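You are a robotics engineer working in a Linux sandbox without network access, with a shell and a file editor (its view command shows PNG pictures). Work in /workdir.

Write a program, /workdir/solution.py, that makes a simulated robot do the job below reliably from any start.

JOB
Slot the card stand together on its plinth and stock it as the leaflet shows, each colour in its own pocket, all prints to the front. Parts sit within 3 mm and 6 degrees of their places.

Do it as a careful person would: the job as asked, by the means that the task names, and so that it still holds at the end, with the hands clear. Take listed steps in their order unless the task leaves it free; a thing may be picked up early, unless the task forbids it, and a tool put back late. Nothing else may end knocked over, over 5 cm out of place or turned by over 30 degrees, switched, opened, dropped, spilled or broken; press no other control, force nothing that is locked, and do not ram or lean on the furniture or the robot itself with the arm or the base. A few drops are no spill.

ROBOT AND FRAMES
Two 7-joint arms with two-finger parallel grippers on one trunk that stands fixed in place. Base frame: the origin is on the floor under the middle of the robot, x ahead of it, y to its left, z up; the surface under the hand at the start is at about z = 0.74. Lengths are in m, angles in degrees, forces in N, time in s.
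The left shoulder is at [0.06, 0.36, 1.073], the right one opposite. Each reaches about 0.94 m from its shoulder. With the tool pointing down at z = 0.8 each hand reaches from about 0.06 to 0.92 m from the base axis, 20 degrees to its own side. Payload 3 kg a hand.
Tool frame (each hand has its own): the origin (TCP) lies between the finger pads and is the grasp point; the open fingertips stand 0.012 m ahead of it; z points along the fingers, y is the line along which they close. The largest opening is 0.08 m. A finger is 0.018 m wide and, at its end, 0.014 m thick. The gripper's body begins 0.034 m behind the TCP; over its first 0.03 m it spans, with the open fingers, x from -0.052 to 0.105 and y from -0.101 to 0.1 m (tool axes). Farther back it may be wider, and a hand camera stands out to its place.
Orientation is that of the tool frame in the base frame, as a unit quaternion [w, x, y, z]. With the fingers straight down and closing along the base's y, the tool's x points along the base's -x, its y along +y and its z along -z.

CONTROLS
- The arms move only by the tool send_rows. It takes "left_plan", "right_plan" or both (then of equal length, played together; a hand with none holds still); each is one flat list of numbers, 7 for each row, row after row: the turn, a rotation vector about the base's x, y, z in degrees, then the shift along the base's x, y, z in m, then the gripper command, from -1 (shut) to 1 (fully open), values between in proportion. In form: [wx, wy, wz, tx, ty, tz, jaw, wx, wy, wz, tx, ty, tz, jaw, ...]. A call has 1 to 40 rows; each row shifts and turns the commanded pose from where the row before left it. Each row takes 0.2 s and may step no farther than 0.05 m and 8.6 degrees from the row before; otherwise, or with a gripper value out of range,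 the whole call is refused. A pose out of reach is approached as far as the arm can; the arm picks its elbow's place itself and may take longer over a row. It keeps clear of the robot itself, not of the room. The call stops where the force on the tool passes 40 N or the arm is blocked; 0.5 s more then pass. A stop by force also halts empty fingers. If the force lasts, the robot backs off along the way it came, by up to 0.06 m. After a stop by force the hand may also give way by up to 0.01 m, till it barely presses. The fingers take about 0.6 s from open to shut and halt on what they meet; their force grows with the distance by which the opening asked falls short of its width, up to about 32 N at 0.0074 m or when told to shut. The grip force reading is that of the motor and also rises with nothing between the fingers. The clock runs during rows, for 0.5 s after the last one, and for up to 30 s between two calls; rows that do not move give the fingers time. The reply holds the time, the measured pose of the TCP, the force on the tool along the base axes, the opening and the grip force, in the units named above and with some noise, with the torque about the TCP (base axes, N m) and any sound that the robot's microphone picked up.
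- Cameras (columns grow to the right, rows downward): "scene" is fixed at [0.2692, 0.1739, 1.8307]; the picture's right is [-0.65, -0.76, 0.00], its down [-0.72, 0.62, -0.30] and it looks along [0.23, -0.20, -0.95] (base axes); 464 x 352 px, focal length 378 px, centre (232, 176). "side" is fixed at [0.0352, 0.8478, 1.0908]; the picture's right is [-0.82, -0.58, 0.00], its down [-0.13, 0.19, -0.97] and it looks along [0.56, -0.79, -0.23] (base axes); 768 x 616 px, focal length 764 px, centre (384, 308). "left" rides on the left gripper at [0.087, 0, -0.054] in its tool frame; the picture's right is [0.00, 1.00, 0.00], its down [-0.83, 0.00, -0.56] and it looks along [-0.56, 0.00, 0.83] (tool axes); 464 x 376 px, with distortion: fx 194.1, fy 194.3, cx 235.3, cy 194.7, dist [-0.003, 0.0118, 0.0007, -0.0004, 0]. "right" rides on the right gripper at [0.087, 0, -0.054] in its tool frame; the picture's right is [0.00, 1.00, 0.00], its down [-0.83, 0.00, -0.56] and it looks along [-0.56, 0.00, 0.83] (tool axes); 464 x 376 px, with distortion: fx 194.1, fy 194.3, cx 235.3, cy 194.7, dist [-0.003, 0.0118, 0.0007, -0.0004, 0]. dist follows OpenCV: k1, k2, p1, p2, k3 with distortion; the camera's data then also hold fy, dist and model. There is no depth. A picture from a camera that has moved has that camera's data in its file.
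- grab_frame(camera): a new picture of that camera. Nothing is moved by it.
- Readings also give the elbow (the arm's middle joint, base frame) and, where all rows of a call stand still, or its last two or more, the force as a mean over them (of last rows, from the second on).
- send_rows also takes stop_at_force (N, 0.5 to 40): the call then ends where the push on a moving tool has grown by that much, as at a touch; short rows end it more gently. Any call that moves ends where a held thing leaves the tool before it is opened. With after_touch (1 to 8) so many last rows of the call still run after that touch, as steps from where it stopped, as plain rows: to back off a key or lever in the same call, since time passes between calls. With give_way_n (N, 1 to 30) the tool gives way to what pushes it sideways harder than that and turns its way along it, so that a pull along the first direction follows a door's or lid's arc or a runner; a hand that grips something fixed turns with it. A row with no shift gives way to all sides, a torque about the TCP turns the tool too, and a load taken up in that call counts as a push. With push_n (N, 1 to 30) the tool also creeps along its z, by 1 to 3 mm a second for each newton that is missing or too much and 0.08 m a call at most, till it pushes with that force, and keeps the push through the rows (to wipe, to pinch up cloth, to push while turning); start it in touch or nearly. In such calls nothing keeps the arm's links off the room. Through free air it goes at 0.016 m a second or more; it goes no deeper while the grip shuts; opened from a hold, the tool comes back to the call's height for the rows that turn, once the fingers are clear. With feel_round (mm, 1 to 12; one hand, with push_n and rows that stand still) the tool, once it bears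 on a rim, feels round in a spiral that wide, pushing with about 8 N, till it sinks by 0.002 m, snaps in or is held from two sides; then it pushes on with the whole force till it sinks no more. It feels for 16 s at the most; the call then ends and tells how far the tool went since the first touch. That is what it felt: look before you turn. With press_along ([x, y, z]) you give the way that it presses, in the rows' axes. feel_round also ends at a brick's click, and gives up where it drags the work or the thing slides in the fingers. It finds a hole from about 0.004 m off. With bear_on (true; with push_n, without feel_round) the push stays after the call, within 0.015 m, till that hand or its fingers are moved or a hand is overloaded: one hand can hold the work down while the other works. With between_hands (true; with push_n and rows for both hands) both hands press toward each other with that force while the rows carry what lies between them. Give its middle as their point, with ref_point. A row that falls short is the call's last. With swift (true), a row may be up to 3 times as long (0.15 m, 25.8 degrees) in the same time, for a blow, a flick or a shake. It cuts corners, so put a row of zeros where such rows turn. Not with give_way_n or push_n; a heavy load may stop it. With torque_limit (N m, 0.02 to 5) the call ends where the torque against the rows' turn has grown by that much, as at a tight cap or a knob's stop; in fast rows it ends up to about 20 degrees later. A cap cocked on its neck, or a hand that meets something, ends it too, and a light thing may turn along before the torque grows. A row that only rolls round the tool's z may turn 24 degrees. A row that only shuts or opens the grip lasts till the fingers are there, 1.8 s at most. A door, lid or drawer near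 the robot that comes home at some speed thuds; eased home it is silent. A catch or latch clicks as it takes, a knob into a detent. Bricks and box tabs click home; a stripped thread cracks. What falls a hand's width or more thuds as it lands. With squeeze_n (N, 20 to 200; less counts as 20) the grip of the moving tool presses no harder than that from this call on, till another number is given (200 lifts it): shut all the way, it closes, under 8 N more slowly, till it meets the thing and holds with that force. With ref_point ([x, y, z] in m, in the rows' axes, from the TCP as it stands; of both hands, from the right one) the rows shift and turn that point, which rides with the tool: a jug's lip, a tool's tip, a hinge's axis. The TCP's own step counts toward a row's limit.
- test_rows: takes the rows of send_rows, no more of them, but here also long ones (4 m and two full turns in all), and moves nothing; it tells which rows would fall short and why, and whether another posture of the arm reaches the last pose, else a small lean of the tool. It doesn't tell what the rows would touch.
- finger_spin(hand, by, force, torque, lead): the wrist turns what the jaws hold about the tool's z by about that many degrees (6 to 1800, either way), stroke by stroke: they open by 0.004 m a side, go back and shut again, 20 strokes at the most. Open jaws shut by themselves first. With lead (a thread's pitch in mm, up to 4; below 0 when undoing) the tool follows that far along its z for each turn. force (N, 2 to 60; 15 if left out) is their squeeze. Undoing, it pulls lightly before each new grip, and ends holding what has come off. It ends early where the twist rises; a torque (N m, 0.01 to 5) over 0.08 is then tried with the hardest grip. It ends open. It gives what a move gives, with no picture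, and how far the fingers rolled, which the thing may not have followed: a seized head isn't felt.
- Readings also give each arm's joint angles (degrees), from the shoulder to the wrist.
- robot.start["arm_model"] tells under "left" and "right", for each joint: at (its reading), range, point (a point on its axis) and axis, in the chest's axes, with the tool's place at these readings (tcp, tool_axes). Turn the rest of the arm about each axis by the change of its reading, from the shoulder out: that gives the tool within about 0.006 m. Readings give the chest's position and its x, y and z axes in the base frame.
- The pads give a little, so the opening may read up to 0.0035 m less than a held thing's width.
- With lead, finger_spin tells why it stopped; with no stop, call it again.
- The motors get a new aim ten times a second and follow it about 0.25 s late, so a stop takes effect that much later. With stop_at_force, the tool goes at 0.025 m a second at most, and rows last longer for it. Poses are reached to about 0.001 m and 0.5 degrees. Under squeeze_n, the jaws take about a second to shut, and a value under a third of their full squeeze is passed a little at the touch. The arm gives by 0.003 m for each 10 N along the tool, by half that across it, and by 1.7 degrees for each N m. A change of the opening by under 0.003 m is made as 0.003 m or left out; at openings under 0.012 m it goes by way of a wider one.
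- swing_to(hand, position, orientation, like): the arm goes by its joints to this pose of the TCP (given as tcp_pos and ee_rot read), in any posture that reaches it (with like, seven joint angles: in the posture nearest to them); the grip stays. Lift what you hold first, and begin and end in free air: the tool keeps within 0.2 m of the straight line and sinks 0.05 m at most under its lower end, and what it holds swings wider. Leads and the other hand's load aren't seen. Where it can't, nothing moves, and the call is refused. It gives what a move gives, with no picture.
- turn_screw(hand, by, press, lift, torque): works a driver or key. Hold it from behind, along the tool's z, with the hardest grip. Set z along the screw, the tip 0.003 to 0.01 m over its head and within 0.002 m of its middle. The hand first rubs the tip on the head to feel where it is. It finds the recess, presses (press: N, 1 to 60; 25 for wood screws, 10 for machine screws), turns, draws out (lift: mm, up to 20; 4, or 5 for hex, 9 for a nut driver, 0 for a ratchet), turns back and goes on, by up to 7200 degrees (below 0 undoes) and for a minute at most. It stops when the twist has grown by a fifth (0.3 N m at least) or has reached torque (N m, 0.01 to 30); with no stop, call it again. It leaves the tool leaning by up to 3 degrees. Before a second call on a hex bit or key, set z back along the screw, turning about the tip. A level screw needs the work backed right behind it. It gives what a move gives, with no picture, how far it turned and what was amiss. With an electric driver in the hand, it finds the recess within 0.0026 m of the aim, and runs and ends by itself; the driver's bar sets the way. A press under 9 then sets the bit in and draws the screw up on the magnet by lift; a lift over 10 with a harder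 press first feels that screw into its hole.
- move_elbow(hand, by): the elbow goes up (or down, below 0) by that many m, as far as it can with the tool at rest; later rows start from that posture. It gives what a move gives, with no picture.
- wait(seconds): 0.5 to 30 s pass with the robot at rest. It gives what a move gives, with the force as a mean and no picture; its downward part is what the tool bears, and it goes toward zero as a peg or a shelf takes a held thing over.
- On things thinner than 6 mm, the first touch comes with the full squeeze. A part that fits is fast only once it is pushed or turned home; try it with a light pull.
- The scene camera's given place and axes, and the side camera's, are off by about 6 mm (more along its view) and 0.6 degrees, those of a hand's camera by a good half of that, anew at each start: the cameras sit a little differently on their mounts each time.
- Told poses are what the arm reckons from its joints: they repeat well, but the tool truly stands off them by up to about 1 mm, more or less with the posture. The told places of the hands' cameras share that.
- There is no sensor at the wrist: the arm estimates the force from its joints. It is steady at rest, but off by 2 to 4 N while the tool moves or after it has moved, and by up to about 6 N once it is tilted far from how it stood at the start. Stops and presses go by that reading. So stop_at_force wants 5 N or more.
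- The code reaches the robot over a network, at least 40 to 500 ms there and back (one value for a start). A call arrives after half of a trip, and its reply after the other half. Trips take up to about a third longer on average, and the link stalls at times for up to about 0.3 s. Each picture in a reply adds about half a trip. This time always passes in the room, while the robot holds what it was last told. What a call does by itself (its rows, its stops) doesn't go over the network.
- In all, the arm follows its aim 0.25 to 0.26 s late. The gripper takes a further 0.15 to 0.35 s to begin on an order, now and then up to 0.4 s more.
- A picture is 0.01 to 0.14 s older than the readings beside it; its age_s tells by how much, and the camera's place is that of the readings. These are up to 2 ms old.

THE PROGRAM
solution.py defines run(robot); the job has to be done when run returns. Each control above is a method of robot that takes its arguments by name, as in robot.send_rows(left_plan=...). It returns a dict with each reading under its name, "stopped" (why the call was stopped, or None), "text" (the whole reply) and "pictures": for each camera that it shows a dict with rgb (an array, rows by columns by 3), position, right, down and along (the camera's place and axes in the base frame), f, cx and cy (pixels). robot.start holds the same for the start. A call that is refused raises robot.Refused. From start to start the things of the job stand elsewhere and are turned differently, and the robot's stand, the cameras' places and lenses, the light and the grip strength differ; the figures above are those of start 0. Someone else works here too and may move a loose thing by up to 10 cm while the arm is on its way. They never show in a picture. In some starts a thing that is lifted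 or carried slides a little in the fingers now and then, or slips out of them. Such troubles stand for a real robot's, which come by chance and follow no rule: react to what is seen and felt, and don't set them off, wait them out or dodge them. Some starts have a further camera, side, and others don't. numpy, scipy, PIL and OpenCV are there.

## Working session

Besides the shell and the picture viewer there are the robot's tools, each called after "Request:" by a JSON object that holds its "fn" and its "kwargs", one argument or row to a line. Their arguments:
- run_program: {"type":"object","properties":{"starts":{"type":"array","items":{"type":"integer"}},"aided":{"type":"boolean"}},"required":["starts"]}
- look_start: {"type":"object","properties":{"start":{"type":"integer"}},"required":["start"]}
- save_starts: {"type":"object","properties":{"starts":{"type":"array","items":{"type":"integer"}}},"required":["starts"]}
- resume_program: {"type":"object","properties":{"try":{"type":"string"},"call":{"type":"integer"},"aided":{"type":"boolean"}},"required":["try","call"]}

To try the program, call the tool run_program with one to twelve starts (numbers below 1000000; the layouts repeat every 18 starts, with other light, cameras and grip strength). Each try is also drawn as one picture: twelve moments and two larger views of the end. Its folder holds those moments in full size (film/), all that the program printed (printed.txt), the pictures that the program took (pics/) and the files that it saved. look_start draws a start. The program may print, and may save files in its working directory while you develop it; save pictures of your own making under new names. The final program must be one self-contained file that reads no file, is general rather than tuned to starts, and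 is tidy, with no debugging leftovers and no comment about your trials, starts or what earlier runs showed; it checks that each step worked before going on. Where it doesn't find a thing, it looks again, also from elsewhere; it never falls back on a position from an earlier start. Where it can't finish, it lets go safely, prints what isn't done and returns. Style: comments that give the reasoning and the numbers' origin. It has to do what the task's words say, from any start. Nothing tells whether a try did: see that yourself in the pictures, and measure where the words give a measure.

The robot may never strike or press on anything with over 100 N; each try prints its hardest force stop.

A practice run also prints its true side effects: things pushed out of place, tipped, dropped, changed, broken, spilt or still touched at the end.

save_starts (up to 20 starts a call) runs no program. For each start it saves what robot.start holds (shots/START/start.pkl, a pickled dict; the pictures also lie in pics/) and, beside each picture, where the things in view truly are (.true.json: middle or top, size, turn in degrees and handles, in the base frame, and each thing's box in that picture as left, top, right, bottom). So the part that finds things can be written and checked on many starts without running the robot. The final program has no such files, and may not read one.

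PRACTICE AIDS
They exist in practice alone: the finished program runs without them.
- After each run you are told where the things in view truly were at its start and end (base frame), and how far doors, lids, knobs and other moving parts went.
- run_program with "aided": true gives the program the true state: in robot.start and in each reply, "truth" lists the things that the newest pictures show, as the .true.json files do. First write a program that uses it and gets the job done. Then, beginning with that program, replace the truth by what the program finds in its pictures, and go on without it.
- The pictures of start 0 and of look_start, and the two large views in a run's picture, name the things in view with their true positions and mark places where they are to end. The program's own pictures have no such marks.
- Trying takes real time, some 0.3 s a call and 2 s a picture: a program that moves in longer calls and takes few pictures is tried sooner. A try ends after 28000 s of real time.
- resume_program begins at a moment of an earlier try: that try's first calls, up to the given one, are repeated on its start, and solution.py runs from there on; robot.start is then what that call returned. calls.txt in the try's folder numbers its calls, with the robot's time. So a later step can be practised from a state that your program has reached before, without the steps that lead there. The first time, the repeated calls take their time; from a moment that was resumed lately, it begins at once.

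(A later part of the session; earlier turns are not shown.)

```bash
cd /workdir && cat src/j_job.py
```

```text
# ---------------------------------------------------------------- handling the parts

STAND_OFF = 55  # mm before a grasp; no part reaches more than 30 mm past the TCP toward the palm
TOUCH = 9       # N; the force reading strays by 4 N, one way or the other as the arm turns back
DRAG = 7        # N; just more than the force reading can be off
DRAG_STAGE = 0.024  # two such stages still leave a thing within the task's 5 cm of its place
HOME = 7.5      # mm; a part that hangs on an edge is at least 10 mm too high
# Where a part meets an edge it is tapped down at these offsets (mm, across and along its slot).
# A slot leaves 0.4 mm on either side, and the pictures are good to 1 mm, at worst to 3 mm.
RIM_TAPS = ((0.8, 0), (-0.8, 0), (0, 0), (1.6, 0), (-1.6, 0), (0, 1), (0, -1), (0.8, 1), (-0.8, -1),
            (0.8, -1), (-0.8, 1), (2.4, 0), (-2.4, 0))
NOTCH_TAPS = tuple((0, side * along) for along in (0.9, 1.8, 2.7, 3.6, 0.4, 1.3, 2.2) for side in (1, -1))


class Hands(Watch):
    """Picks parts up, sets them down and fits them into the stand."""

    def __init__(self, robot):
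        super().__init__(robot)
        self.snags = []  # parts, and the ways that they would not be dragged
        self.trail = []  # parts, where they have been dragged from, and which way

    def approach(self, arm, before, tool):
        """Travels to the pose before a tool pose. If that fails, the planner will prefer another one."""
        try:
            self.travel(arm, before, tool)
        except (NoWay, Bump):
            self.setbacks.append((arm, tool))
            raise

    def pick(self, thing, move, views):
        """Grasps and lifts a part, once a last picture shows that it is still where the views had it."""
        arm, grasp = move.arm, move.grasp
        self.approach(arm, back(thing.T @ grasp.T, STAND_OFF), thing.T @ grasp.T)
        self.setbacks.append((arm, thing.T @ grasp.T))  # until the grasp has worked
        view = self.shoot(arm)
        play, enough = self.play_of(thing, 1.5), min(self.enough(thing), 0.55)
        if self.missed(thing, [view], play) or not self.still_there(thing, views + [view], play, enough):
            raise Trouble(f"the {thing.name} has been moved")
        tool = thing.T @ grasp.T
        arm.jaws(move.opening)
        arm.line(back(tool, 40))
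        deeper = self.reach_in(thing, move, tool)
        self.grip(thing, move)
        self.setbacks.pop()
        thing.local = shift(z=-deeper) @ inv(grasp.T)
        arm.line(raised(arm.aim, 40), step=10)
        self.check_hold(thing)

    @staticmethod
    def reach_in(thing, move, tool):
        """The last stretch to a grasp. A pinch goes as deep as the ground allows, up to 4 mm more;
        returns how much that was."""
        arm, pinch = move.arm, move.grasp.pinch
        touched = arm.line(back(tool, -4 * pinch), step=5 - 2 * pinch, stop_at_force=TOUCH - 2 * pinch)
        deeper = pinch * (inv(tool) @ arm.tool)[2, 3] / MM
        if touched and (not pinch or deeper < -3):
            raise Trouble(f"the fingers met something at the {thing.name}")
        if pinch:  # the fingertips are to skim the ground, not drag it
            arm.line(back(arm.aim, max((inv(tool) @ arm.aim)[2, 3] / MM - deeper, 0.5)))
        return deeper

    @staticmethod
    def grip(thing, move):
        """Packs are cartons and get the softest grip; the rest is solid and needs a firm one."""
        arm = move.arm
        arm.grasp, arm.lifted = move.grasp, -arm.tool[2, :3]
        arm.jaws(0, squeeze_n=20 if thing.shape is PACK else 200)
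        if not arm.holds:
            raise Trouble(f"the fingers missed the {thing.name}")
        thing.attach(arm)

    @staticmethod
    def check_hold(thing):
        if not thing.parent.holds:
            raise Trouble(f"the {thing.name} has slipped out")

    def recover(self):
        """After a trouble: notes what has left the hands, and takes them up and clear."""
        for arm in self.arms:
            load = self.load(arm)
            # The robot may report a slip only now, as a stop of the first move.
            with contextlib.suppress(Trouble):
                if load and not arm.holds:
                    self.lose(load)
                    arm.jaws(min(arm.grasp.width + 10, 80))
                    arm.line(raised(arm.aim, 50), step=15)
                elif (load or arm.opening) and self.room_to_things(arm, arm.joints, self.obstacles())[0] > 12:
                    continue
                elif load:
                    lifts = [raised(arm.aim, mm) for mm in range(10, 140, 10)]
                    room = self.room_to_things(arm, arm.model.solve(lifts, arm.joints)[0], self.obstacles())
                    arm.line(lifts[np.argmax(room > 12)], step=8)
                else:
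                    arm.jaws(max(arm.opening, min(arm.gap + 10, 80)))
                    arm.line(back(arm.aim, STAND_OFF), step=10)

    @staticmethod
    def grip_play(thing, height=0.03):
        """The pads fix a part across the fingers; between them it can shift and turn. Its height
        keeps to the guess, since one rim of a 5 mm edge is easily taken for the other.
        A pinch fixes nothing so well."""
        if thing.parent.grasp.pinch:
            return spread(2, 2.5)
        across, upward = abs(thing.local[1, :3]) > 0.7, abs(thing.T[2, :3]) > 0.7
        # Of the sign little more than its foot shows, which hardly tells a shift from a tilt.
        mm, degrees, height = (1.5, 1.2, 0.8) if thing.shape is SIGN else (2.5, 3, height)
        return spread(np.select([across, upward], [0.4, height], mm), np.where(across, degrees, 0.25))

    def find_in_hand(self, thing, views):
        """A part can turn between the pads, and slide by more than a fit spans: as far as the
        fingers reach over it, the way its weight pulls now or did when it was lifted."""
        arm, slides = thing.parent, [turn("y", 7), turn("y", -7)]
        for down in np.unique(np.round([-arm.tool[2, :3], arm.lifted], 1), axis=0):
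            slides += [shift(*down * [mm, 0, mm]) for mm in (5.5, 11, 16.5, 21, 25, 29, -5.5)]
        # The sign's dark slot would pass for its foot; feel_foot sees to that part.
        rivals = [slide @ thing.local for slide in slides if thing.shape is not SIGN] + lengthwise(thing)
        if arm.grasp.pinch and thing.shape is not SIGN:
            # Its weight may swing a pinched part far down; caught by a notch, it also twists.
            twists = range(-18, 19, 6) if arm.grasp.spare else [0]
            way = -np.sign(put(inv(arm.grasp.T), thing.shape.middle)[0])
            rivals += [shift(z=10) @ turn("y", way * droop) @ turn("z", twist) @ shift(z=-10) @ inv(arm.grasp.T)
                       for droop in range(0, 61, 6) for twist in twists]
        self.best_guess(thing, views, self.grip_play(thing), rivals, self.grip_play(thing, 1))

    def study_board(self, board):
        """Fits a held board to pictures of its face, which the other hand takes."""
        holder = board.parent
        views = [self.shoot(holder)] + self.look_round(
            self.other(holder), outline(board), 0.22, 2, lambda d: min(abs(d @ board.T[:3, 1]), 0.6), [holder.joints])
        self.find_in_hand(board, views)
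        if not self.still_there(board, views, self.grip_play(board, 2)):
            raise Trouble(f"the {board.name} is not as it should be")
        return views

    def feel_foot(self, sign, goal):
        """A touch on the plinth, just before the sign's slot, tells how far it has slid down."""
        arm = sign.parent
        spot = self.scene.plinth.T @ shift(4, -5, SLOT_DEPTH) @ goal @ inv(sign.local)
        arm.line(raised(spot, 20))
        self.lower(arm, spot)
        slid = (arm.tool[2, 3] - spot[2, 3]) / MM + 0.5  # the pads stay pressed by 0.5 mm
        if slid > 2:
            sign.local = inv(arm.tool) @ raised(sign.T, -slid)
        arm.line(raised(arm.aim, 8))

    def measure(self, thing, arms):
        """Fits the stand and a part at it to a picture from each hand, the one that holds first."""
        plinth, views = self.scene.plinth, [self.shoot(arm) for arm in arms]
        held = thing.parent in self.arms
        seated = [part for part in self.scene.family(plinth) if part is not plinth and part is not thing]
        before = {part: part.local for part in seated + [plinth]}
        free = {plinth: STAND_PLAY, thing: self.grip_play(thing) if held else seat_play(thing),
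                **{view.stand: spread(1, 0.15) for view in views[1:]},
                **{part: spread(0.3, 0.2) for part in seated}}
        sight = fit(views, [plinth, thing] + seated, free, self.scene.known())
        if sight[thing][0] < 0.85:
            (self.find_in_hand if held else self.find_in_seat)(thing, views)
            sight = fit(views, [plinth, thing] + seated, free, self.scene.known(), (2, 1.5, 1.5))
        for part in seated:
            part.local = before[part]
        if share_of([sight[part] for part in before]) < 0.55:
            plinth.local = before[plinth]
            raise StandMoved("the stand is not as it was")
        if sight[thing][0] < 0.5:
            raise Trouble(f"the {thing.name} is not as it should be")
        return views

    def heights(self, thing, goal):
        """How far (mm) above its seat a part clears all of the stand, and the rim of its slot."""
        plinth, lifts = self.scene.plinth, np.arange(0, 130)
        stand = solids_of(self.scene.family(plinth))
        over = stand.clearance(thing.shape.boxes, [plinth.T @ shift(0, 0, lift) @ goal for lift in lifts])
        aside = stand.clearance(thing.shape.boxes, [plinth.T @ shift(2, -4.5, lift) @ goal for lift in lifts])
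        return lifts[np.argmax(over > 6 * MM)], lifts[np.argmax(aside > 0)]

    def post_watcher(self, thing, tools):
        """The holding hand sees the part edge-on; the other one looks across its fingers.
        Returns the arms whose cameras see the part."""
        arm, across = thing.parent, tools[0][:3, 1]
        marks = outline(thing, tools[0] @ thing.local)
        far_out = abs((marks - marks.mean(0)) @ np.cross(across, [0, 0, 1]))
        try:
            self.look_at(self.other(arm), marks[far_out >= np.median(far_out)], 0.18,
                         lambda d: 2 * min(abs(d @ across), 0.65), arm.model.solve(tools, arm.joints)[0])
        except NoWay:
            return [arm]
        return [arm, self.other(arm)]

    @staticmethod
    def lower(arm, tool):
        """Down till the part bears on something, which should be at this pose of the tool.
        The arm gives by 3 mm before the force tells. Says whether it did."""
        if arm.line(raised(tool, -7), step=2, stop_at_force=TOUCH):
            return True
        arm.line(tool)
        return False

    def tap_in(self, thing, taps, depth):
        """Taps a part that has met an edge down at one offset after another, till it sinks."""
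        arm = thing.parent
        stuck, (along, across) = arm.aim, self.scene.plinth.T[:3, :2].T
        if thing.shape is CHEEK:
            along, across = across, along
        for a, b in taps:
            spot = pose((a * across + b * along) * MM) @ stuck
            arm.line(raised(arm.aim, 4), raised(spot, 4), raised(spot, 2))
            self.lower(arm, raised(spot, -depth))
            if arm.tool[2, 3] < stuck[2, 3] - 4 * MM:
                break

    def insert(self, thing, move, from_rack):
        """Brings a held part home in its seat and lets it go. Returns views of how it then sits."""
        arm, plinth = move.arm, self.scene.plinth
        goal = inv(plinth.T) @ move.goal
        clear, rim = self.heights(thing, goal)
        foot = np.array([thing.shape.low, thing.shape.low * [-1, -1, 1]])  # two opposite corners
        nudge, home = np.zeros(3), HOME

        def tool(up, rearward=0.0):
            return plinth.T @ shift(0, rearward, up) @ goal @ pose(nudge) @ inv(thing.local)

        def errors():
            return put(inv(plinth.T @ goal) @ thing.T, foot) - foot

        def height():
            return errors()[:, 2].max() / MM

        self.approach(arm, tool(max(clear + 15, 100)), tool(0))
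        self.check_hold(thing)
        if self.missed(plinth, [self.shoot(arm)], BASE_PLAY):
            raise StandMoved("the stand has been moved")
        if thing.shape in BOARDS and not from_rack:  # there is then less telling how it was grasped
            with contextlib.suppress(NoWay):
                self.study_board(thing)
        arm.line(tool(clear + 15))
        arms = self.post_watcher(thing, [tool(rim), tool(0), tool(clear + 15), back(tool(0), STAND_OFF)])
        self.measure(thing, arms)
        if thing.shape is SIGN:
            self.feel_foot(thing, goal)
        else:
            # Risers and boards behind a part rise higher than those before it, so it keeps shy of them.
            arm.line(tool(clear + 10, -1.5))
            if arm.line(tool(rim + 8, -1.5), step=4, stop_at_force=TOUCH):
                arm.line(raised(arm.aim, 6))
        for spacing in (1, 0.5, 0.75, 1.25):  # of the taps, so that each round tries the gaps of the last
            self.measure(thing, arms)
            arm.line(tool(height()), tool(height() - 1.5))
            if not self.lower(arm, tool(0)) or height() > 2.5:
                self.measure(thing, arms)
            tilt = np.diff(errors()[:, 2])[0]
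            if thing.shape is PACK:
                # A pack has 3.5 mm of room on either side, and turns in its soft grip on what it meets.
                nudge[0] -= np.clip(tilt, -2.5 * MM, 2.5 * MM)
            elif abs(tilt) < 4 * MM:
                # A board first enters the cheeks' notches, and then its own have to meet the cheeks.
                stages = [(RIM_TAPS, home, np.inf)]
                if thing in self.scene.boards:
                    stages = [(RIM_TAPS, BOARD_NOTCH + 7, np.inf), (NOTCH_TAPS, home, BOARD_NOTCH + 7)]
                for taps, low, high in stages:
                    if low < height() < high:
                        # Once it has hung, it must come clearly lower than that to count as home.
                        home = min(home, height() - 3)
                        self.tap_in(thing, np.multiply(taps, spacing), height())
            if height() < home:
                break
            arm.line(raised(arm.aim, max(rim + 8 - errors()[:, 2].min() / MM, 6)), step=5)
        else:
            raise Trouble(f"the {thing.name} does not go in")
        # Let go, it sinks straight down and stands level; a slot leaves it no play to speak of.
        settled = goal @ pose(errors().mean(0) * [1, 1, 0] * (thing not in self.scene.racked))
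        self.let_go(thing, move, plinth)
        thing.local = settled
        views = self.measure(thing, arms)
        for _ in range(2):
            off = (thing.T - plinth.T @ goal)[:3, 3] * [1, 1, 0]
            if thing in self.scene.racked or np.linalg.norm(off) < 1.4 * MM:
                break
            self.centre(thing, move, off)
< truncated lines 280-579 >
...T @ grasp.T for T in poses for grasp in grasps]).reshape(-1, 4, 4)
        widths = np.tile([grasp.width + grasp.spare for grasp in grasps], len(poses))
        costs = np.array([self.rate(arm, tools, widths, obstacles, (10,))[0] for arm in self.arms])
        return (costs < np.inf).reshape(2, len(poses), len(grasps)).sum((0, 2))

    def dragging(self, thing, anywhere=False):
        """A move that drags a lying part to where it is easier to grasp, or None.
        Shut fingertips pressed on it, at its middle if may be, need far less room than any grasp."""
        points, normals = thing.shape.skin(12)
        top = points[normals @ thing.T[2, :3] > 0.75 * np.linalg.norm(normals, axis=1)]
        if thing.parent or thing.T[2, 2] > 0.7 or not len(top):
            return None
        obstacles, goals = self.obstacles(thing), np.array([thing.T] + self.slides(thing))
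        ways = (goals - thing.T)[:, :3] @ np.r_[top.mean(0), 1]
        shares = np.concatenate([share * np.eye(3) for share in (0, 0.25, -0.25, 0.42, -0.42)])
        wanted = top.mean(0) + shares * np.ptp(top, axis=0)
        spots = top[np.linalg.norm(top - wanted[:, None], axis=2).argmin(1)]
        tools = np.array([pose(spot) @ turn("z", yaw) @ turn("y", lean) @ back(DOWN, 12 + abs(lean) / 6)
                          for spot in put(thing.T, np.unique(spots, axis=0))
                          for yaw in range(0, 360, 20) for lean in (0, 20, -20)])
        off_middle = 100 * np.linalg.norm(put(inv(thing.T), tools[:, :3] @ [0, 0, 12 * MM, 1]) - spots[0], axis=1)
        # Each 0.1 m of the way has to be worth another grasp.
        lengths = np.linalg.norm(ways, axis=1)
        gain = self.ease(thing, goals, obstacles) - 10 * lengths
        gain -= gain[0]
        if anywhere:  # part of the way to a better place, or else far from where it has lain so far
            on_the_way = ways @ ways.T > 0.999 * np.outer(lengths, lengths)
            lain = [place for part, place, _ in self.trail if part is thing] + [thing.T[:3, 3]]
            fresh = np.linalg.norm(goals[:, None, :2, 3] - np.array(lain)[:, :2], axis=2).min(1)
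            gain = ((on_the_way * gain).max(1) + 10 * fresh) * (fresh > 0.015)
        for k in np.argsort(-gain)[:min((gain > 0).sum(), 20)]:
            costs = np.array([sum(self.rate(arm, pose(share * ways[k]) @ tools, np.zeros(len(tools)),
                                            obstacles, (6,))[0] for share in (0, 0.33, 0.67, 1))
                              for arm in self.arms]) + off_middle
            if costs.min() < np.inf:
                arm, tool = np.unravel_index(costs.argmin(), costs.shape)
                return Move(0, self.arms[arm], Grasp(inv(thing.T) @ tools[tool], 0, 0), goals[k], 0, 0)
        return None

    def unblock(self, thing, plan, depth=2, last_resort=True):
        """The part to move first, and its move: `plan` for the thing itself if that gives one,
        else a drag, else a move of a neighbour without which the plan would work, else any drag."""
        move = plan()
        if move is None or move.grasp.spare and move.cost > 9:  # a notch pinch that is cramped or has failed
            move = self.dragging(thing) or move
        if move:
            return thing, move
        for blockers in self.neighbours(thing) if depth and thing.parent not in self.arms else ():
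            if plan(*blockers):
                for other in blockers:
                    with contextlib.suppress(NoWay):
                        return self.unblock(other, functools.partial(self.aside, other), depth - 1, False)
        move = last_resort and self.dragging(thing, anywhere=True)
        if not move:
            raise NoWay(f"there is no way to grasp the {thing.name}")
        return thing, move

    def neighbours(self, thing):
        """Groups of parts that may be in the way of a thing, the fewest and nearest first: loose ones,
        then those in the rack, then packs that are already in their pockets."""
        scene = self.scene
        places = [thing.T[:3, 3], scene.plinth.T[:3, 3]]
        racked = [part for part in scene.racked if part.parent is scene.rack]
        for parts in (self.loose_things(), racked, [pack for pack in scene.packs if pack.parent is scene.plinth]):
            others = sorted((other for other in parts if other is not thing),
                            key=lambda other: np.linalg.norm(other.T[:3, 3] - places, axis=1).min())
            for count in (1, 2, 3, 5):
                yield from itertools.combinations(others[:max(count, 5 - count)], min(count, len(others)) or 1)

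    def next_move(self, thing, seat):
        """The part to move next so as to seat this one, and its move."""
        held = next((load for load in map(self.load, self.arms) if load), None)
        stand = Solids([(STAND_SPACE, self.scene.plinth.T)])
        strays = [other for other in self.loose_things()
                  if other is not thing and stand.clearance(other.shape.boxes, other.T)[0] < 0]
        if held is thing or not (held or strays):
            return self.unblock(thing, functools.partial(self.first_move, thing, self.goals(thing, seat)))
        stray = held or max(strays, key=lambda other: other.T[2, 3])
        return self.unblock(stray, functools.partial(self.aside, stray))

    def goals(self, thing, seat):
        """Boards and shelves have no print and are the same either way round."""
        both_ways = thing in self.scene.boards + self.scene.shelves
        return [self.scene.plinth.T @ seat @ turn("z", yaw) for yaw in (0, 180)[:1 + both_ways]]


# ---------------------------------------------------------------- the job

class Job(Planner):
    """Works through the leaflet's steps, and checks each before it goes on."""

    def __init__(self, robot):
        super().__init__(robot)
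        self.done = []  # parts and their seats

    def is_seated(self, thing, seat):
        """Within the task's 3 mm and 6 degrees, less what the pictures may be off."""
        middle = pose(thing.shape.middle)
        return thing.parent is self.scene.plinth and any(
            mm < 2.8 and degrees < 4.5 for mm, degrees in
            (apart(goal @ middle, thing.T @ middle) for goal in self.goals(thing, seat)))

    def advance(self, thing, seat):
        """One move that brings a part nearer to its seat."""
        for lost in [part for part in self.scene.things if part.local is None]:
            self.search(lost)
        try:
            moved, move = self.next_move(thing, seat)
        except NoWay:
            if not any(map(self.load, self.arms)):  # things may not lie as they were last seen
                self.review(self.inspect(thing, self.arm_for(thing.T[:3, 3])), thing)
            moved, move = self.next_move(thing, seat)
        seen = {}
        while moved not in seen and moved.parent not in self.arms:  # each look may change the plan
            seen[moved] = self.inspect(moved, move.arm)
            self.review(seen[moved], moved)
            if self.is_seated(thing, seat):
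                return
            moved, move = self.next_move(thing, seat)
        from_rack = moved.parent is self.scene.rack
        if not move.grasp.width:
            return self.drag(moved, move)
        if moved.parent not in self.arms:
            self.pick(moved, move, seen[moved])
        if moved is thing and any(apart(move.goal, goal)[0] < 10 for goal in self.goals(thing, seat)):
            views = self.insert(thing, move, from_rack)
            if thing.shape is PACK:
                self.read_label(thing, move.arm, views)
            # The hand hides most of the sign. A board that is home bears out over 0.9 of its edges.
            if thing.shape is SIGN or thing.shape in BOARDS and self.share(thing, views, spread(0.3, 0.2)) < 0.9:
                self.inspect(thing, move.arm)
            if thing in self.scene.racked and self.is_seated(thing, seat):
                # A slot leaves less play than the measurement has error.
                thing.local = min((seat, seat @ turn("z", 180)), key=lambda T: apart(T, thing.local)[1])
        elif put(move.goal, moved.shape.middle)[2] > MID_AIR - 0.01:
            self.hand_over(moved, move, self.goals(thing, seat))
        else:
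            self.set_down(moved, move)

    def hand_over(self, board, move, goals):
        """Passes a pinched board to the other hand, which takes it by its faces."""
        giver, taker = move.arm, self.other(move.arm)
        self.approach(giver, *[move.goal @ inv(board.local)] * 2)
        self.check_hold(board)
        views = self.study_board(board)
        take = self.taking(taker, board, board.T, giver.joints, goals, self.obstacles(board), 5)
        if not (take and self.go_round(taker, back(board.T @ take.grasp.T, 90),
                                       taker.model.solve(board.T @ take.grasp.T)[0][0])):
            self.setbacks.append((giver, giver.tool))
            raise NoWay(f"the {taker.name} hand cannot get at the {board.name}")
        self.still_there(board, views + [self.shoot(taker)], spread(2, 2))
        taker.jaws(take.opening)
        self.check_hold(board)
        self.reach_in(board, take, board.T @ take.grasp.T)
        self.grip(board, take)
        board.local = inv(take.grasp.T)
        giver.jaws(giver.gap + 6)  # no wider, or the finger in the notch would push the board
        giver.line(back(giver.aim, 90), step=15)

    def put_away(self):
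        for load in filter(None, map(self.load, self.arms)):
            self.set_down(*self.unblock(load, functools.partial(self.aside, load)))

    def attempt(self, step, *arguments):
        """Tries a step up to three times; there is nothing more to be done if it keeps failing."""
        for _ in range(3):
            try:
                return step(*arguments)
            except Trouble:
                self.recover()

    def install(self, thing, seat):
        """Keeps at one part till it is seen to sit, or till the same trouble keeps coming back."""
        troubles, thing.seat = [], seat
        for _ in range(45):
            try:
                self.advance(thing, seat)
                if self.is_seated(thing, seat):
                    return
            except Trouble as trouble:
                troubles.append(str(trouble))
                repeats = troubles.count(str(trouble))
                self.recover()
                if len(troubles) >= 20 or repeats >= (12 if "missed" in str(trouble) else 6):
                    raise
                print(f"Setback with the {thing.name} ({trouble}); going on.")
                if isinstance(trouble, StandMoved):
                    self.attempt(self.search_base, self.scene.plinth)
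                elif isinstance(trouble, Bump):
                    self.attempt(self.review_round, trouble.place)
                elif repeats % 2 == 0:  # the way the part is held may be to blame
                    self.attempt(self.put_away)
        raise Trouble(f"the {thing.name} does not come to sit in its place")

    def steps(self):
        """Parts and their seats in the leaflet's order. Where it leaves a choice, among the shelves
        and between the packs of a row, the one that is easiest to get at comes first."""
        scene, places = self.scene, seats()
        yield from zip(scene.cheeks + scene.boards, places)
        shelves = list(scene.shelves)
        for seat in places[8:5:-1]:
            shelf, _ = self.easiest([(shelf, seat) for shelf in shelves])
            shelves.remove(shelf)
            yield shelf, seat
        yield scene.sign, places[9]
        for row in (0, 2, 4):
            pair = list(zip(self.stock[row:row + 2], places[10 + row:]))
            first = self.easiest(pair)
            yield from sorted(pair, key=lambda step: step[0] is not first[0])

    def easiest(self, steps):
        """The step that costs least in a single grasp."""
        def cost(step):
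            thing = step[0]
            return self.route(thing, thing.T, self.goals(*step), self.obstacles(thing), 0)[0]

        return min(steps, key=cost)

    def check_stand(self):
        """A last look at the whole stand from the front, and a closer one at what seems amiss."""
        plinth, views = self.scene.plinth, []
        front = -plinth.T[:3, 1]
        marks = np.concatenate([outline(thing) for thing in self.stock + [self.scene.sign]])
        for arm in self.arms:
            views += self.look_round(arm, marks, 0.24, 1, lambda d: 2 * min(d @ front, 0.6))
        parts = [thing for thing, _ in self.done]
        free = {plinth: STAND_PLAY, **{thing: spread(0.3, 0.2) for thing in parts},
                **{view.stand: spread(1, 0.15) for view in views}}
        before = [thing.local for thing in parts]
        sight = fit(views, [plinth] + parts, free, self.scene.known())
        for thing, local in zip(parts, before):
            thing.local = local
        for thing in self.scene.shelves + self.stock:
            if sight[thing][1] > 25:
                self.find_in_seat(thing, views)
        for pack in self.stock:
            self.scene.read_print(pack, views)
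        for thing, seat in self.done:
            if sight[thing][0] < 0.4 and sight[thing][1] > 40 or not self.is_seated(thing, seat):
                self.inspect(thing, self.arm_for(thing.T[:3, 3]))

    def unseated(self):
        return [(thing, seat) for thing, seat in self.done if not self.is_seated(thing, seat)]

    def build(self):
        """The whole job. If the first look round misses something, the next one is from other sides."""
        for yaw in (0, 35, -35):
            try:
                self.survey(yaw)
                break
            except Trouble:
                self.recover()
                if yaw < 0:
                    raise
        for step in self.steps():
            self.install(*step)
            self.done.append(step)
        self.check_stand()
        for _ in range(12):  # to get at one part, others may have to come out again
            if not self.unseated():
                return
            self.install(*self.unseated()[0])
        raise Trouble("parts keep coming out of their places")

    def left_over(self):
        scene = self.scene
        seated = [thing for thing, seat in self.done if self.is_seated(thing, seat)]
        return [thing.name for thing in scene.racked + scene.shelves + scene.packs if thing not in seated]

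    def stand_clear(self):
        """Puts down what a hand still holds, and takes both hands away."""
        self.attempt(self.put_away)
        for arm in self.arms:
            self.attempt(self.park, arm)


def run(robot):
    job = Job(robot)
    try:
        job.build()
        print("The stand is built and stocked.")
    except Exception as trouble:  # whatever it was, the hands have to let go safely
        print(f"Stopped, since {trouble}. Not done: {', '.join(job.left_over()) or 'the last check'}.")
    job.stand_clear()
```

```bash
cd /workdir && sed -n 278,420p src/j_job.py
```

```text
                break
            self.centre(thing, move, off)
            views = self.measure(thing, arms)
        return views

    def centre(self, thing, move, off):
        """Takes a part again just as it was let go, and moves it back by what it stands off its seat.
        Across the fingers the pads do about half of that by themselves."""
        arm, centred = move.arm, inv(thing.parent.T) @ pose(-off) @ thing.T
        self.reach_in(thing, move, back(arm.aim, -STAND_OFF))
        self.grip(thing, move)
        across = arm.aim[:3, 1]
        tool = pose(across * (off @ across) / 2 - off) @ arm.aim
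        arm.line(raised(arm.aim, 5), raised(tool, 5))
        self.lower(arm, tool)
        self.let_go(thing, move, self.scene.plinth)
        thing.local = centred

    def drag(self, thing, move):
        """Slides a lying part along under the shut fingertips."""
        arm, tool = move.arm, thing.T @ move.grasp.T
        self.approach(arm, raised(tool, STAND_OFF), tool)
        if self.missed(thing, [self.shoot(arm)], self.play_of(thing, 1.5)):
            raise Trouble(f"the {thing.name} has been moved")
        arm.jaws(0)
        arm.line(raised(tool, 12))
        if not arm.line(raised(tool, -9), step=1, stop_at_force=TOUCH - 2):
            self.setbacks.append((arm, tool))
            raise Trouble(f"the fingers missed the {thing.name}")
        way = put(move.goal - thing.T, thing.shape.middle) * [1, 1, 0]
        # A part may catch on the rack or the plinth and take that along, so there it goes by stages.
        bases = solids_of([self.scene.rack, self.scene.plinth])
        staged = bases.clearance(thing.shape.boxes, thing.T)[0] < 16 * MM  # the rack's posts are 14 mm high
        stage = way * min(DRAG_STAGE / np.linalg.norm(way), 1) if staged else way
        self.trail.append((thing, thing.T[:3, 3], way / np.linalg.norm(way)))
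        # The robot keeps up a light push, and so follows the part down off whatever it rests on.
        arm.line(arm.aim, arm.aim, pose(stage) @ arm.aim, step=2.5, push_n=DRAG)
        thing.local, arm.aim = pose(stage) @ thing.T if staged else move.goal, arm.tool
        arm.line(raised(arm.aim, STAND_OFF), step=15)
        if staged and self.review_bases(self.look_about(arm.tool[:3, 3], 0.3)) > 5:
            self.snags.append((thing, way / np.linalg.norm(way)))

    def set_down(self, thing, move):
        """Puts a held part down outside the stand."""
        arm = move.arm

        def tool(up):
            return raised(move.goal, up) @ inv(thing.local)

        self.approach(arm, tool(35), tool(0))
        self.check_hold(thing)
        # A flat part stands only if it is put down within 2 degrees of upright. A grasp keeps it
        # truer than pictures tell; after a pinch it takes two of them.
        if move.grasp.pinch:
            arms = self.post_watcher(thing, [tool(35), tool(0), back(tool(0), STAND_OFF)])
            self.find_in_hand(thing, [self.shoot(each) for each in arms])
        elif thing not in self.scene.racked:
            self.find_in_hand(thing, [self.shoot(arm)])
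        arm.line(tool(30))
        if not self.lower(arm, tool(0)):
            self.lower(arm, tool(-8))
        self.let_go(thing, move, None)
        thing.local[2, 3] = move.goal[2, 3]  # however it hung in the fingers, it now stands on the ground

    def let_go(self, thing, move, base):
        self.check_hold(thing)
        move.arm.jaws(move.release)
        thing.attach(base)
        move.arm.line(back(move.arm.aim, STAND_OFF), step=15)


# ---------------------------------------------------------------- planning the moves

# In the plinth's frame: what the finished stand takes up, and where the hands work at it.
STAND_SPACE = boxes_mm([[-104, 104, -92, 92, 1, 200]])
WORK_SPACE = boxes_mm([[-150, 150, -270, 110, -16, 200]])
LEAN = 9  # degrees; three times what a cheek needs to keep leaning one way


class Planner(Hands):
    """Works out which arm is to move which part, by which grasp, and where to."""

    def rate(self, arm, tools, widths, obstacles, plays):
        """For tool poses round a part: a cost (infinite if the hand cannot come, open and lift there)
        and the best opening, which exceeds the part's width by one of the `plays`."""
        costs, openings = np.full(len(tools), np.inf), np.zeros(len(tools))
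        steep = steep_enough(tools)
        for width, play in itertools.product(np.unique(widths), plays):
            opening, some = min(width + play, 80), np.nonzero(steep & (widths == width))[0]
            room = np.full(len(some), 40.0)
            for gap, stage in ((opening, tools), (width, tools), (opening, back(tools, 18)),
                               (opening, back(tools, 45)), (opening, raised(tools, 30))):
                if len(some):
                    room = np.minimum(room, obstacles.clearance(hand_boxes(gap), stage[some], 0.012) / MM)
                    some, room = some[room > 1], room[room > 1]
            cost = 3 / room + 3 / (opening - width)
            better = cost < costs[some]
            costs[some[better]], openings[some[better]] = cost[better], opening
        some = np.nonzero(costs < np.inf)[0]
        if len(some):
            postures, reach = arm.model.solve(tools[some])
            balls, radii = arm.model.balls(postures)
            free = (obstacles.to_points(balls).min(2) - radii).min(1) > 0.01
            # Rows go well only near the usual posture: on the arm's own side, the elbow up.
            across = -arm.model.side * tools[some, 1, 3]
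            odd = 8 * np.maximum(across - 0.15, 0) + np.maximum(abs(postures[:, 2]) / DEG - 25, 0) / 15
            for stage in (back(tools[some], STAND_OFF), raised(tools[some], 100)):
                postures, there = arm.model.solve(stage, postures)
                reach = np.minimum(reach, there)
                if (across > 0.1).any():
                    free &= self.room_between(arm, postures, self.parked[self.other(arm)]) > 10
            effort = 6 / np.maximum(reach, 3) + 1.5 * (1 + tools[some, 2, 2]) + odd
            costs[some] += np.where(free & (reach > 3), effort, np.inf)
        return costs + self.dislike(arm, tools), openings

    def moves(self, arm, thing, start, goals, obstacles):
        """The moves of a part from `start` to one of the goals in one grasp, the best first.
        Without a start, the arm has the part in its hand."""
        if start is None:
            grasps = [arm.grasp._replace(T=inv(thing.local), cost=0)] if thing.parent is arm else []
        else:
            # Upright, a flat part is pinched only in order to lay it down.
            toppled = min(start[2, 2], goals[0][2, 2]) < 0.95
            grasps = grasps_for(thing.shape) + pinches_for(thing.shape) * int(toppled)
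        holds = np.array([g.T for g in grasps]).reshape(-1, 4, 4)
        widths = np.array([g.width + g.spare for g in grasps])
        goals = np.asarray(goals)
        suits = steep_enough(goals[:, None] @ holds).any(0)
        costs, openings = np.where(suits, [g.cost for g in grasps], np.inf), np.zeros(len(grasps))
        if start is not None:
            more, openings[suits] = self.rate(arm, start @ holds[suits], widths[suits], obstacles, (18, 10, 6))
            costs[suits] += more
        best = [i for i in np.argsort(costs)[:max(3000 // len(goals), 24)] if costs[i] < np.inf]
        if not best:
            return []
        pairs = np.array(list(itertools.product(best, range(len(goals)))))
        tools = goals[pairs[:, 1]] @ holds[pairs[:, 0]]
        more, releases = self.rate(arm, tools, widths[pairs[:, 0]], obstacles, (10, 6))
        total = costs[pairs[:, 0]] + more
        return [Move(total[k], arm, grasps[pairs[k, 0]], goals[pairs[k, 1]], openings[pairs[k, 0]], releases[k])
                for k in np.argsort(total) if total[k] < np.inf]

    def options(self, thing, start, goals, obstacles):
```

```bash
cd /workdir && cat src/i_watch.py
```

```text
# ---------------------------------------------------------------- knowing where things are

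# Places on the table (x, y to the arm's own side) and the tool's tilt for each. Seen from 0.44 m
# they cover all that the arms reach, and every place there from several sides.
SWEEP = ((0.45, 0.1, 5), (0.67, 0.02, 0), (0.71, 0.2, 15), (0.67, 0.48, 15), (0.46, 0.36, 8), (0.34, 0.45, 25))
ON_TABLE = spread((10, 10, 0), (0, 0, 3))  # a thing that lies flat, roughly placed
IN_RACK = spread((0.8, 0.8, 0.3), 0.4)     # the play between the rack's posts
MOUNT = spread(4, 0.5)                     # a hand camera's told place, from the task
STAND = spread(0.4, 0.06)                  # the arm's own error, from posture to posture
STAND_PLAY = spread((1.5, 1.5, 0.3), (0.05, 0.05, 0.7))  # the loose plinth, from look to look
BASE_PLAY = spread((2, 2, 0.3), (0.1, 0.1, 1))           # the same for a quick check in any view
FEW = 25  # edge samples; fewer tell nothing


def seat_play(thing):
    """How far a part that rests in its place can be off, by the room round it."""
    if thing.shape is PACK:
        return spread((2, 2, 0.05), (1, 0.5, 1.5))
    return spread((1.5 if thing.shape is SHELF else 0.4, 0.4, 0.05), 0.5)


def lengthwise(thing):
    """Rival poses for a board. Its long edges bear out any of them; only its ends tell."""
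    return [thing.local @ shift(mm) for mm in range(-35, 36, 7) if mm and thing.shape in BOARDS]


def levelled(thing):
    """A thing's pose, turned about its middle so that its most nearly level face is level."""
    up, middle = thing.T[2, :3], pose(thing.shape.middle)
    tilt = Rotation.align_vectors([up], [np.sign(up) * (abs(up) == abs(up).max())])[0]
    return thing.T @ middle @ pose(axes=tilt.as_matrix()) @ inv(middle)


class StandMoved(Trouble):
    """The plinth is not where it was last measured."""


class Watch(Cell):
    """Finds the things and keeps track of them."""

    stock = None  # the packs, in the order of the pockets

    def sweep(self, yaw):
        """Views of the whole table from above, by one hand after the other."""
        views = []
        for arm in self.arms[::-1]:
            self.park(self.other(arm))
            for x, y, tilt in SWEEP:
                tool = viewing(np.array([x, y * arm.model.side, TABLE]), yaw, tilt, 0.44)
                with contextlib.suppress(NoWay):
                    if arm.model.solve(tool)[1][0] > 0:
                        self.travel(arm, tool)
                        views.append(self.shoot(arm))
        return views

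    def calibrate(self, views):
        """Fits the plinth and the cameras' true places on the hands to close views from all sides."""
        plinth, scene = self.scene.plinth, self.scene.known()
        free = {plinth: ON_TABLE, **{arm.mount: MOUNT for arm in self.arms}}
        rated, guess = [], plinth.local
        for yaw in (0, 90, 180, 270):  # close views settle which side is the front
            for link in free:
                link.local = guess @ turn("z", yaw) if link is plinth else np.eye(4)
            sight = fit(views, [plinth], free, scene, (14, 12, 10, 8, 8, 6, 6, 4, 4, 3, 2, 1.5))
            rated.append((sight[plinth][0], yaw, [link.local for link in free]))
        for link, local in zip(free, max(rated)[2]):
            link.local = local
        free.update({plinth: spread(0.5, 0.1), **{view.stand: STAND for view in views}})
        if fit(views, [plinth], free, scene, (2, 1.5, 1.5))[plinth][0] < 0.7:
            raise Trouble("the plinth is not where it was first seen")

    def survey(self, yaw):
        """Finds everything anew, with the cameras turned by `yaw` for the first look round."""
        scene = self.scene = Scene()
        self.unseen = 270  # the leaflet
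        views = self.sweep(yaw)
        if not (scene.find_plinth(views) and scene.find_leaflet(views)):
            raise Trouble("the plinth or the leaflet is not in sight")
        self.unseen = 120  # a cheek in the rack
        close = []
        for arm in self.arms:
            self.park(self.other(arm))
            close += self.look_round(arm, outline(scene.plinth), 0.21, 4)
        self.calibrate(close)
        views += close
        if not scene.find_rack(views):
            raise Trouble("the rack is not in sight")
        for thing in scene.packs + scene.shelves:
            if not scene.find_loose(thing, views):
                views += self.sweep(yaw + 40)
                if not scene.find_loose(thing, views):
                    raise Trouble(f"the {thing.name} is not in sight")
        scene.find_tray(views)
        scene.find_leaflet(views)
        scene.find_table(views)
        self.unseen = 0
        close = self.look_round(self.arm_for(scene.rack.T[:3, 3]), outline(scene.rack), 0.3, 2)
        # All things in all views at once pin the cameras down better than the plinth alone does.
        bases = [scene.plinth, scene.rack, *scene.shelves, *scene.packs]
        fit(views + close, bases + scene.racked,
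            {**dict.fromkeys(bases, spread((3, 3, 0.3), (0.05, 0.05, 1.5))), **{arm.mount: MOUNT for arm in self.arms},
             **{view.stand: STAND for view in views + close}}, scene.known())
        self.stock = scene.read_map(views) or self.read_map_closely()
        return views

    def read_map_closely(self):
        """From afar the map's cells may blur into one another; this reads it from 0.25 m."""
        leaflet = self.scene.leaflet
        cells = put(leaflet.T, np.array([[x, -1, z] for x, z in MAP_CELLS]) * MM)
        views = self.look_round(self.arm_for(cells[0]), cells, 0.25, 3)
        stock = self.scene.find_leaflet(views) and self.scene.read_map(views)
        if not stock:
            raise Trouble("the leaflet's map cannot be read")
        return stock

    def still_there(self, thing, views, play, enough=0.55):
        """Fits a thing, with what rides on it, near its last pose. Says whether it is there;
        otherwise, or if the views show too little of it to tell, it keeps that pose."""
        before = thing.local
        share, count = self.sighting(thing, views, play)
        there = count >= FEW and share > enough
        if not there:
            thing.local = before
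        return there

    def missed(self, thing, views, play, enough=0.45):
        """Whether the views show a thing's place, but not the thing. One that has left its place
        still bears out a quarter to a third of its edges by chance."""
        before = thing.local
        share, count = self.sighting(thing, views, play)
        thing.local = before
        return count >= FEW and share < enough

    def sighting(self, thing, views, play):
        sights = fit(views, self.scene.family(thing), {thing: play}, self.scene.known()).values()
        return share_of(sights), sum(count for _, count in sights)

    def share(self, thing, views, play, reaches=(4, 3, 1.5)):
        """Fits a part, and returns the share of its edges that the views then bear out."""
        return fit(views, [thing], {thing: play}, self.scene.known(), reaches)[thing][0]

    def best_guess(self, thing, views, play, rivals, rival_play):
        """Fits a part from its pose and from rival ones. A rival has to do clearly better,
        since labels, creases and shadows bear out some of a wrong pose too."""
        to_beat, best = self.share(thing, views, play) + 0.13, thing.local
        for thing.local in rivals if to_beat < 1 else ():
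            now = self.share(thing, views, rival_play)
            if now > to_beat:
                to_beat, best = now, thing.local
        thing.local = best

    def find_in_seat(self, thing, views):
        """A shelf or a pack may have been pushed along. A flat part may hang on its slot's rim,
        or lie along its slot a little, with one end on the rim and the other one in."""
        offsets, play = [shift(5), shift(-5)], seat_play(thing)
        if thing in self.scene.racked:
            along = np.eye(3)[int(thing.shape is CHEEK)]
            tilt = np.cross(along, [0, 0, 1]) * 5.5 * MM / (thing.shape.high @ along)
            offsets = [shift(z=10.5)] + [from_twist(np.r_[side * along * mm * MM + [0, 0, 5.5 * MM], side * tilt])
                                         for side in (1, -1) for mm in (2, 7)]
            play = play + spread(2 * along, np.sign(abs(tilt)))
        rivals = [thing.local @ T for T in offsets] + [T @ shift(z=10.5) for T in lengthwise(thing)]
        self.best_guess(thing, views, seat_play(thing), rivals, play)

    def find_in_place(self, thing, views):
        """In the stand, or in the rack, whose posts let a part slide along and lean by 2 degrees."""
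        if thing.parent is self.scene.plinth:
            self.find_in_seat(thing, views)
        elif thing.parent is self.scene.rack:
            along = int(thing.shape is CHEEK)
            rivals = [thing.berth @ turn("xy"[along], lean) @ shift(*mm * np.eye(3)[along])
                      for lean in (0, 2, -2) for mm in (0, 7, -7, 14, -14)]
            self.best_guess(thing, views, IN_RACK, rivals, spread((2, 2, 0.3), 0.7))

    def loose_things(self):
        return [thing for thing in self.scene.shelves + self.scene.packs + self.scene.racked
                if thing.local is not None and thing.parent is None]

    def arm_for(self, place):
        """The arm to look at a place: the one on that side, unless it has a part in its hand."""
        near = self.left if place[1] > 0.1 else self.right
        return self.other(near) if self.load(near) else near

    def look_about(self, place, distance):
        """Three views of the table round a place, from above anything that may stand there."""
        span = distance - 0.18  # of the table that a view takes in, to either side
        around = np.insert(grid(place[:2, None] + [-span, 1.1 * span], span / 2), 2, TABLE + 0.025, axis=2)
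        self.unseen = 120
        try:
            return self.look_round(self.arm_for(place), around.reshape(-1, 3), distance, 3)
        finally:
            self.unseen = 0

    @staticmethod
    def lose(thing):
        if thing.local is not None:
            thing.last, thing.local, thing.parent, thing.read = thing.T, None, None, 0

    def search(self, thing):
        """Finds a thing that has left its place: first close by, then all over the table."""
        self.lose(thing)
        if self.search_near(thing, put(thing.last, thing.shape.middle)):
            return
        for views in map(self.sweep, (0, 40)):
            # From afar, the room beyond the table can pass for a part; close views have to agree.
            if self.scene.find_loose(thing, views, heights=(0.03, 0.08)):
                place, thing.local = put(thing.T, thing.shape.middle), None
                if self.search_near(thing, place):
                    return
        raise Trouble(f"the {thing.name} is not to be found")

    def search_near(self, thing, place):
        """Looks within 0.16 m of a place, which is more than a thing gets moved; says whether it is there."""
        region = np.clip(place[:2, None] + [-0.16, 0.16], *np.array(Scene.REGION).T[..., None])
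        for distance in (0.3, 0.22):
            views = self.look_about(place, distance)
            self.review_bases(views)
            if not self.fell_back(thing, views):
                finds = [(self.share(thing, views, spread(0.3, 0.3)), thing.local)
                         for find in (self.scene.find_loose, self.scene.find_outline)
                         if find(thing, views, region, (0.02, 0.06, 0.1, 0.15))]
                thing.local = max(finds, key=lambda found: found[0], default=(0, None))[1]
            if thing.local is not None:
                self.settle(thing, views)
                return True
        return False

    def settle(self, thing, views):
        """Mends what a fit leaves open for a flat part: where its ends are, which way round it is, and
        the tilt and height of one that lies, since a pinch has only 2 mm to spare. Unless the views
        speak against it, such a part rests on what is known to be under it."""
        if thing.shape in BOARDS and thing.parent is None:
            self.best_guess(thing, views, spread(0.3, 0.3), lengthwise(thing), spread(2, 2))
        if self.lies(thing):
            close, fitted = self.share(thing, views, spread(0.3, 0.3)), thing.T
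            # One end may be propped up by more than a close fit spans.
            wide = self.share(thing, views, spread(6, 6), (10, 8, 6, 6, 4, 4, 3, 2, 1.5))
            thing.local = fitted = best = thing.T if wide > close + 0.04 else fitted
            to_beat = max(close, wide) - 0.08
            for rim in (3, 0) if self.lies(thing) else ():  # its outer 3 mm may bear on a thing, or only touch it
                thing.local = self.rested(thing, fitted, rim)
                now = self.share(thing, views, self.play_of(thing, 3))
                if now > to_beat:
                    to_beat, best = now + 0.03, self.rested(thing, thing.T, rim)
            thing.local = best
        if thing.shape is SIGN or thing.shape in BOARDS and thing.parent is None:
            self.scene.orient(thing, views)

    def lies(self, thing):
        """Whether it is a loose flat part, within 25 degrees of level."""
        return thing in self.scene.racked and not thing.parent and abs(thing.T[2, :3] @ thing.shape.across) > 0.9

    def rested(self, thing, T, rim):
        """The pose near T in which a lying part has its middle as low as the ground lets it.
        Ground up to 6 mm above its underside counts, as a fit may be that much too low."""
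        points, normals = thing.shape.skin(4)
        points = points[normals @ T[2, :3] < -0.8 * np.linalg.norm(normals, axis=1)]
        round_them = points[:, None] + np.r_[np.eye(3), -np.eye(3)] * (1 - thing.shape.across) * rim * MM
        inner = (Solids([(thing.shape.boxes, np.eye(4))]).to_points(round_them).min(2) < 0.1 * MM).all(1)
        points = put(T, points[inner])
        middle = points.mean(0)
        drops = self.obstacles(thing, self.scene.leaflet).drops(points + [0, 0, 6 * MM]) - 6 * MM
        # Each point sinks by the middle's share and by the slope along x and y.
        sink, a, b = linprog([-1, 0, 0], np.c_[np.ones(len(points)), (points - middle)[:, :2]], drops,
                             bounds=(None, None)).x
        return pose(middle) @ from_twist([0, 0, -sink, -b, a, 0]) @ pose(-middle) @ T

    def fell_back(self, thing, views):
        """Among parts of its own colour only its edges show a part. So if it was lost over its seat
        or over its place in the rack, it is tried there by those."""
        scene = self.scene
        for base, place in ((scene.plinth, thing.seat), (scene.rack, thing.berth)):
            if place is not None and np.linalg.norm((base.T @ place - thing.last)[:2, 3]) < 0.04:
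                thing.local, thing.parent = place, base
                self.find_in_place(thing, views)
                if self.still_there(thing, views, self.play_of(thing, 0), 0.7) and scene.colour_fits(thing, views):
                    return True
        thing.local, thing.parent = None, None
        return False

    def search_base(self, base):
        """Finds the plinth or the rack anew, and returns how far it has moved (mm or degrees).
        If no place is any better, it is the parts on it that are amiss, and it keeps its pose."""
        before = base.T
        for distance in (0.34, 0.42):
            if self.scene.find_base(base, self.look_about(before[:3, 3], distance)):
                break
        return max(apart(before, base.T))

    def review_bases(self, views):
        """Finds the rack or the plinth anew if the views miss it; returns how far one has moved.
        Moved by a few mm, they still bear out 0.6 of their edges, as so many run side by side."""
        moved = 0
        for base in (self.scene.rack, self.scene.plinth):
            if self.missed(base, views, BASE_PLAY, 0.68):
                moved = max(moved, self.search_base(base))
        return moved

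    def review(self, views, *but):
        """Things may have been moved: looks for each that the views miss in its place."""
        for thing in self.loose_things():
            if thing not in but and self.missed(thing, views, spread(2, 2)):
                self.inspect(thing, self.arm_for(thing.T[:3, 3]))

    def review_round(self, place):
        views = self.look_about(place, 0.3)
        self.review_bases(views)
        self.review(views)

    def play_of(self, thing, mm):
        """How far a part may be from where it was last seen: `mm` if nothing holds it."""
        if thing.parent is self.scene.rack:
            return IN_RACK
        if self.lies(thing):  # the ground has settled its tilt and height
            return spread(np.where(thing.shape.across, 0.02, mm), np.where(thing.shape.across, mm, 0.02))
        return seat_play(thing) if thing.parent else spread(mm, mm)

    def enough(self, thing):
        """The share of a part's edges that has to show. Half of them or more are borne out by the dark
        slot of a sign that has toppled, and by the long edges of a board that hangs askew in the stand.
        In the rack, the top of a white board is lost against the table."""
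        if thing.parent is self.scene.plinth and (thing.shape is SIGN or thing.shape in BOARDS):
            return 0.68 if thing.shape is SIGN else 0.75
        return 0.45 if thing.parent is self.scene.rack and thing.colour == "white" else 0.55

    def inspect(self, thing, arm):
        """Close views of a thing, and its pose from them."""
        for attempt in range(3):
            if thing in self.scene.racked:
                # Seen edge-on, a flat part would not show where it stands along its slot.
                normal = thing.T[:3, :3] @ thing.shape.across
                views = self.look_round(arm, outline(thing), 0.2, 1 if thing.parent and not attempt else 2,
                                        lambda d: min(abs(d @ normal), 0.5))
            else:
                views = self.look_round(arm, outline(thing), 0.18, 2)
            self.review_bases(views)
            self.find_in_place(thing, views)
            play = self.play_of(thing, 4) if thing.parent else spread(4, 4)
            # Deep shade hides a colour, but then nearly all of the edges have to show.
            if self.still_there(thing, views, play, self.enough(thing)) and (
                    self.scene.colour_fits(thing, views) or self.still_there(thing, views, spread(0.3, 0.3), 0.9)):
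                self.settle(thing, views)
                return views + (self.read_label(thing, arm, views) if thing.shape is PACK else [])
            if attempt or not (thing.parent and self.search_base(thing.parent) > 1.2):
                self.search(thing)
        raise Trouble(f"the {thing.name} does not show clearly")

    def read_label(self, pack, arm, views):
        """Settles which way round a pack is, if need be with more views, which it returns."""
        self.scene.read_print(pack, views)
        more = []
        while not pack.read and len(more) < 2 and pack.T[2, 1] < 0.5:  # no view gets under a pack
            front = -pack.T[:3, 1]
            marks = put(pack.T, np.array([[x, -14, z] for x in (-15, 15) for z in (-30, 22, 38)]) * MM)
            more.append(self.look_at(arm, marks, 0.15 + 0.04 * len(more), lambda d: 3 * min(d @ front, 0.75)))
            self.still_there(pack, views + more, spread(1, 1))
            self.scene.read_print(pack, views + more)
        return more
```

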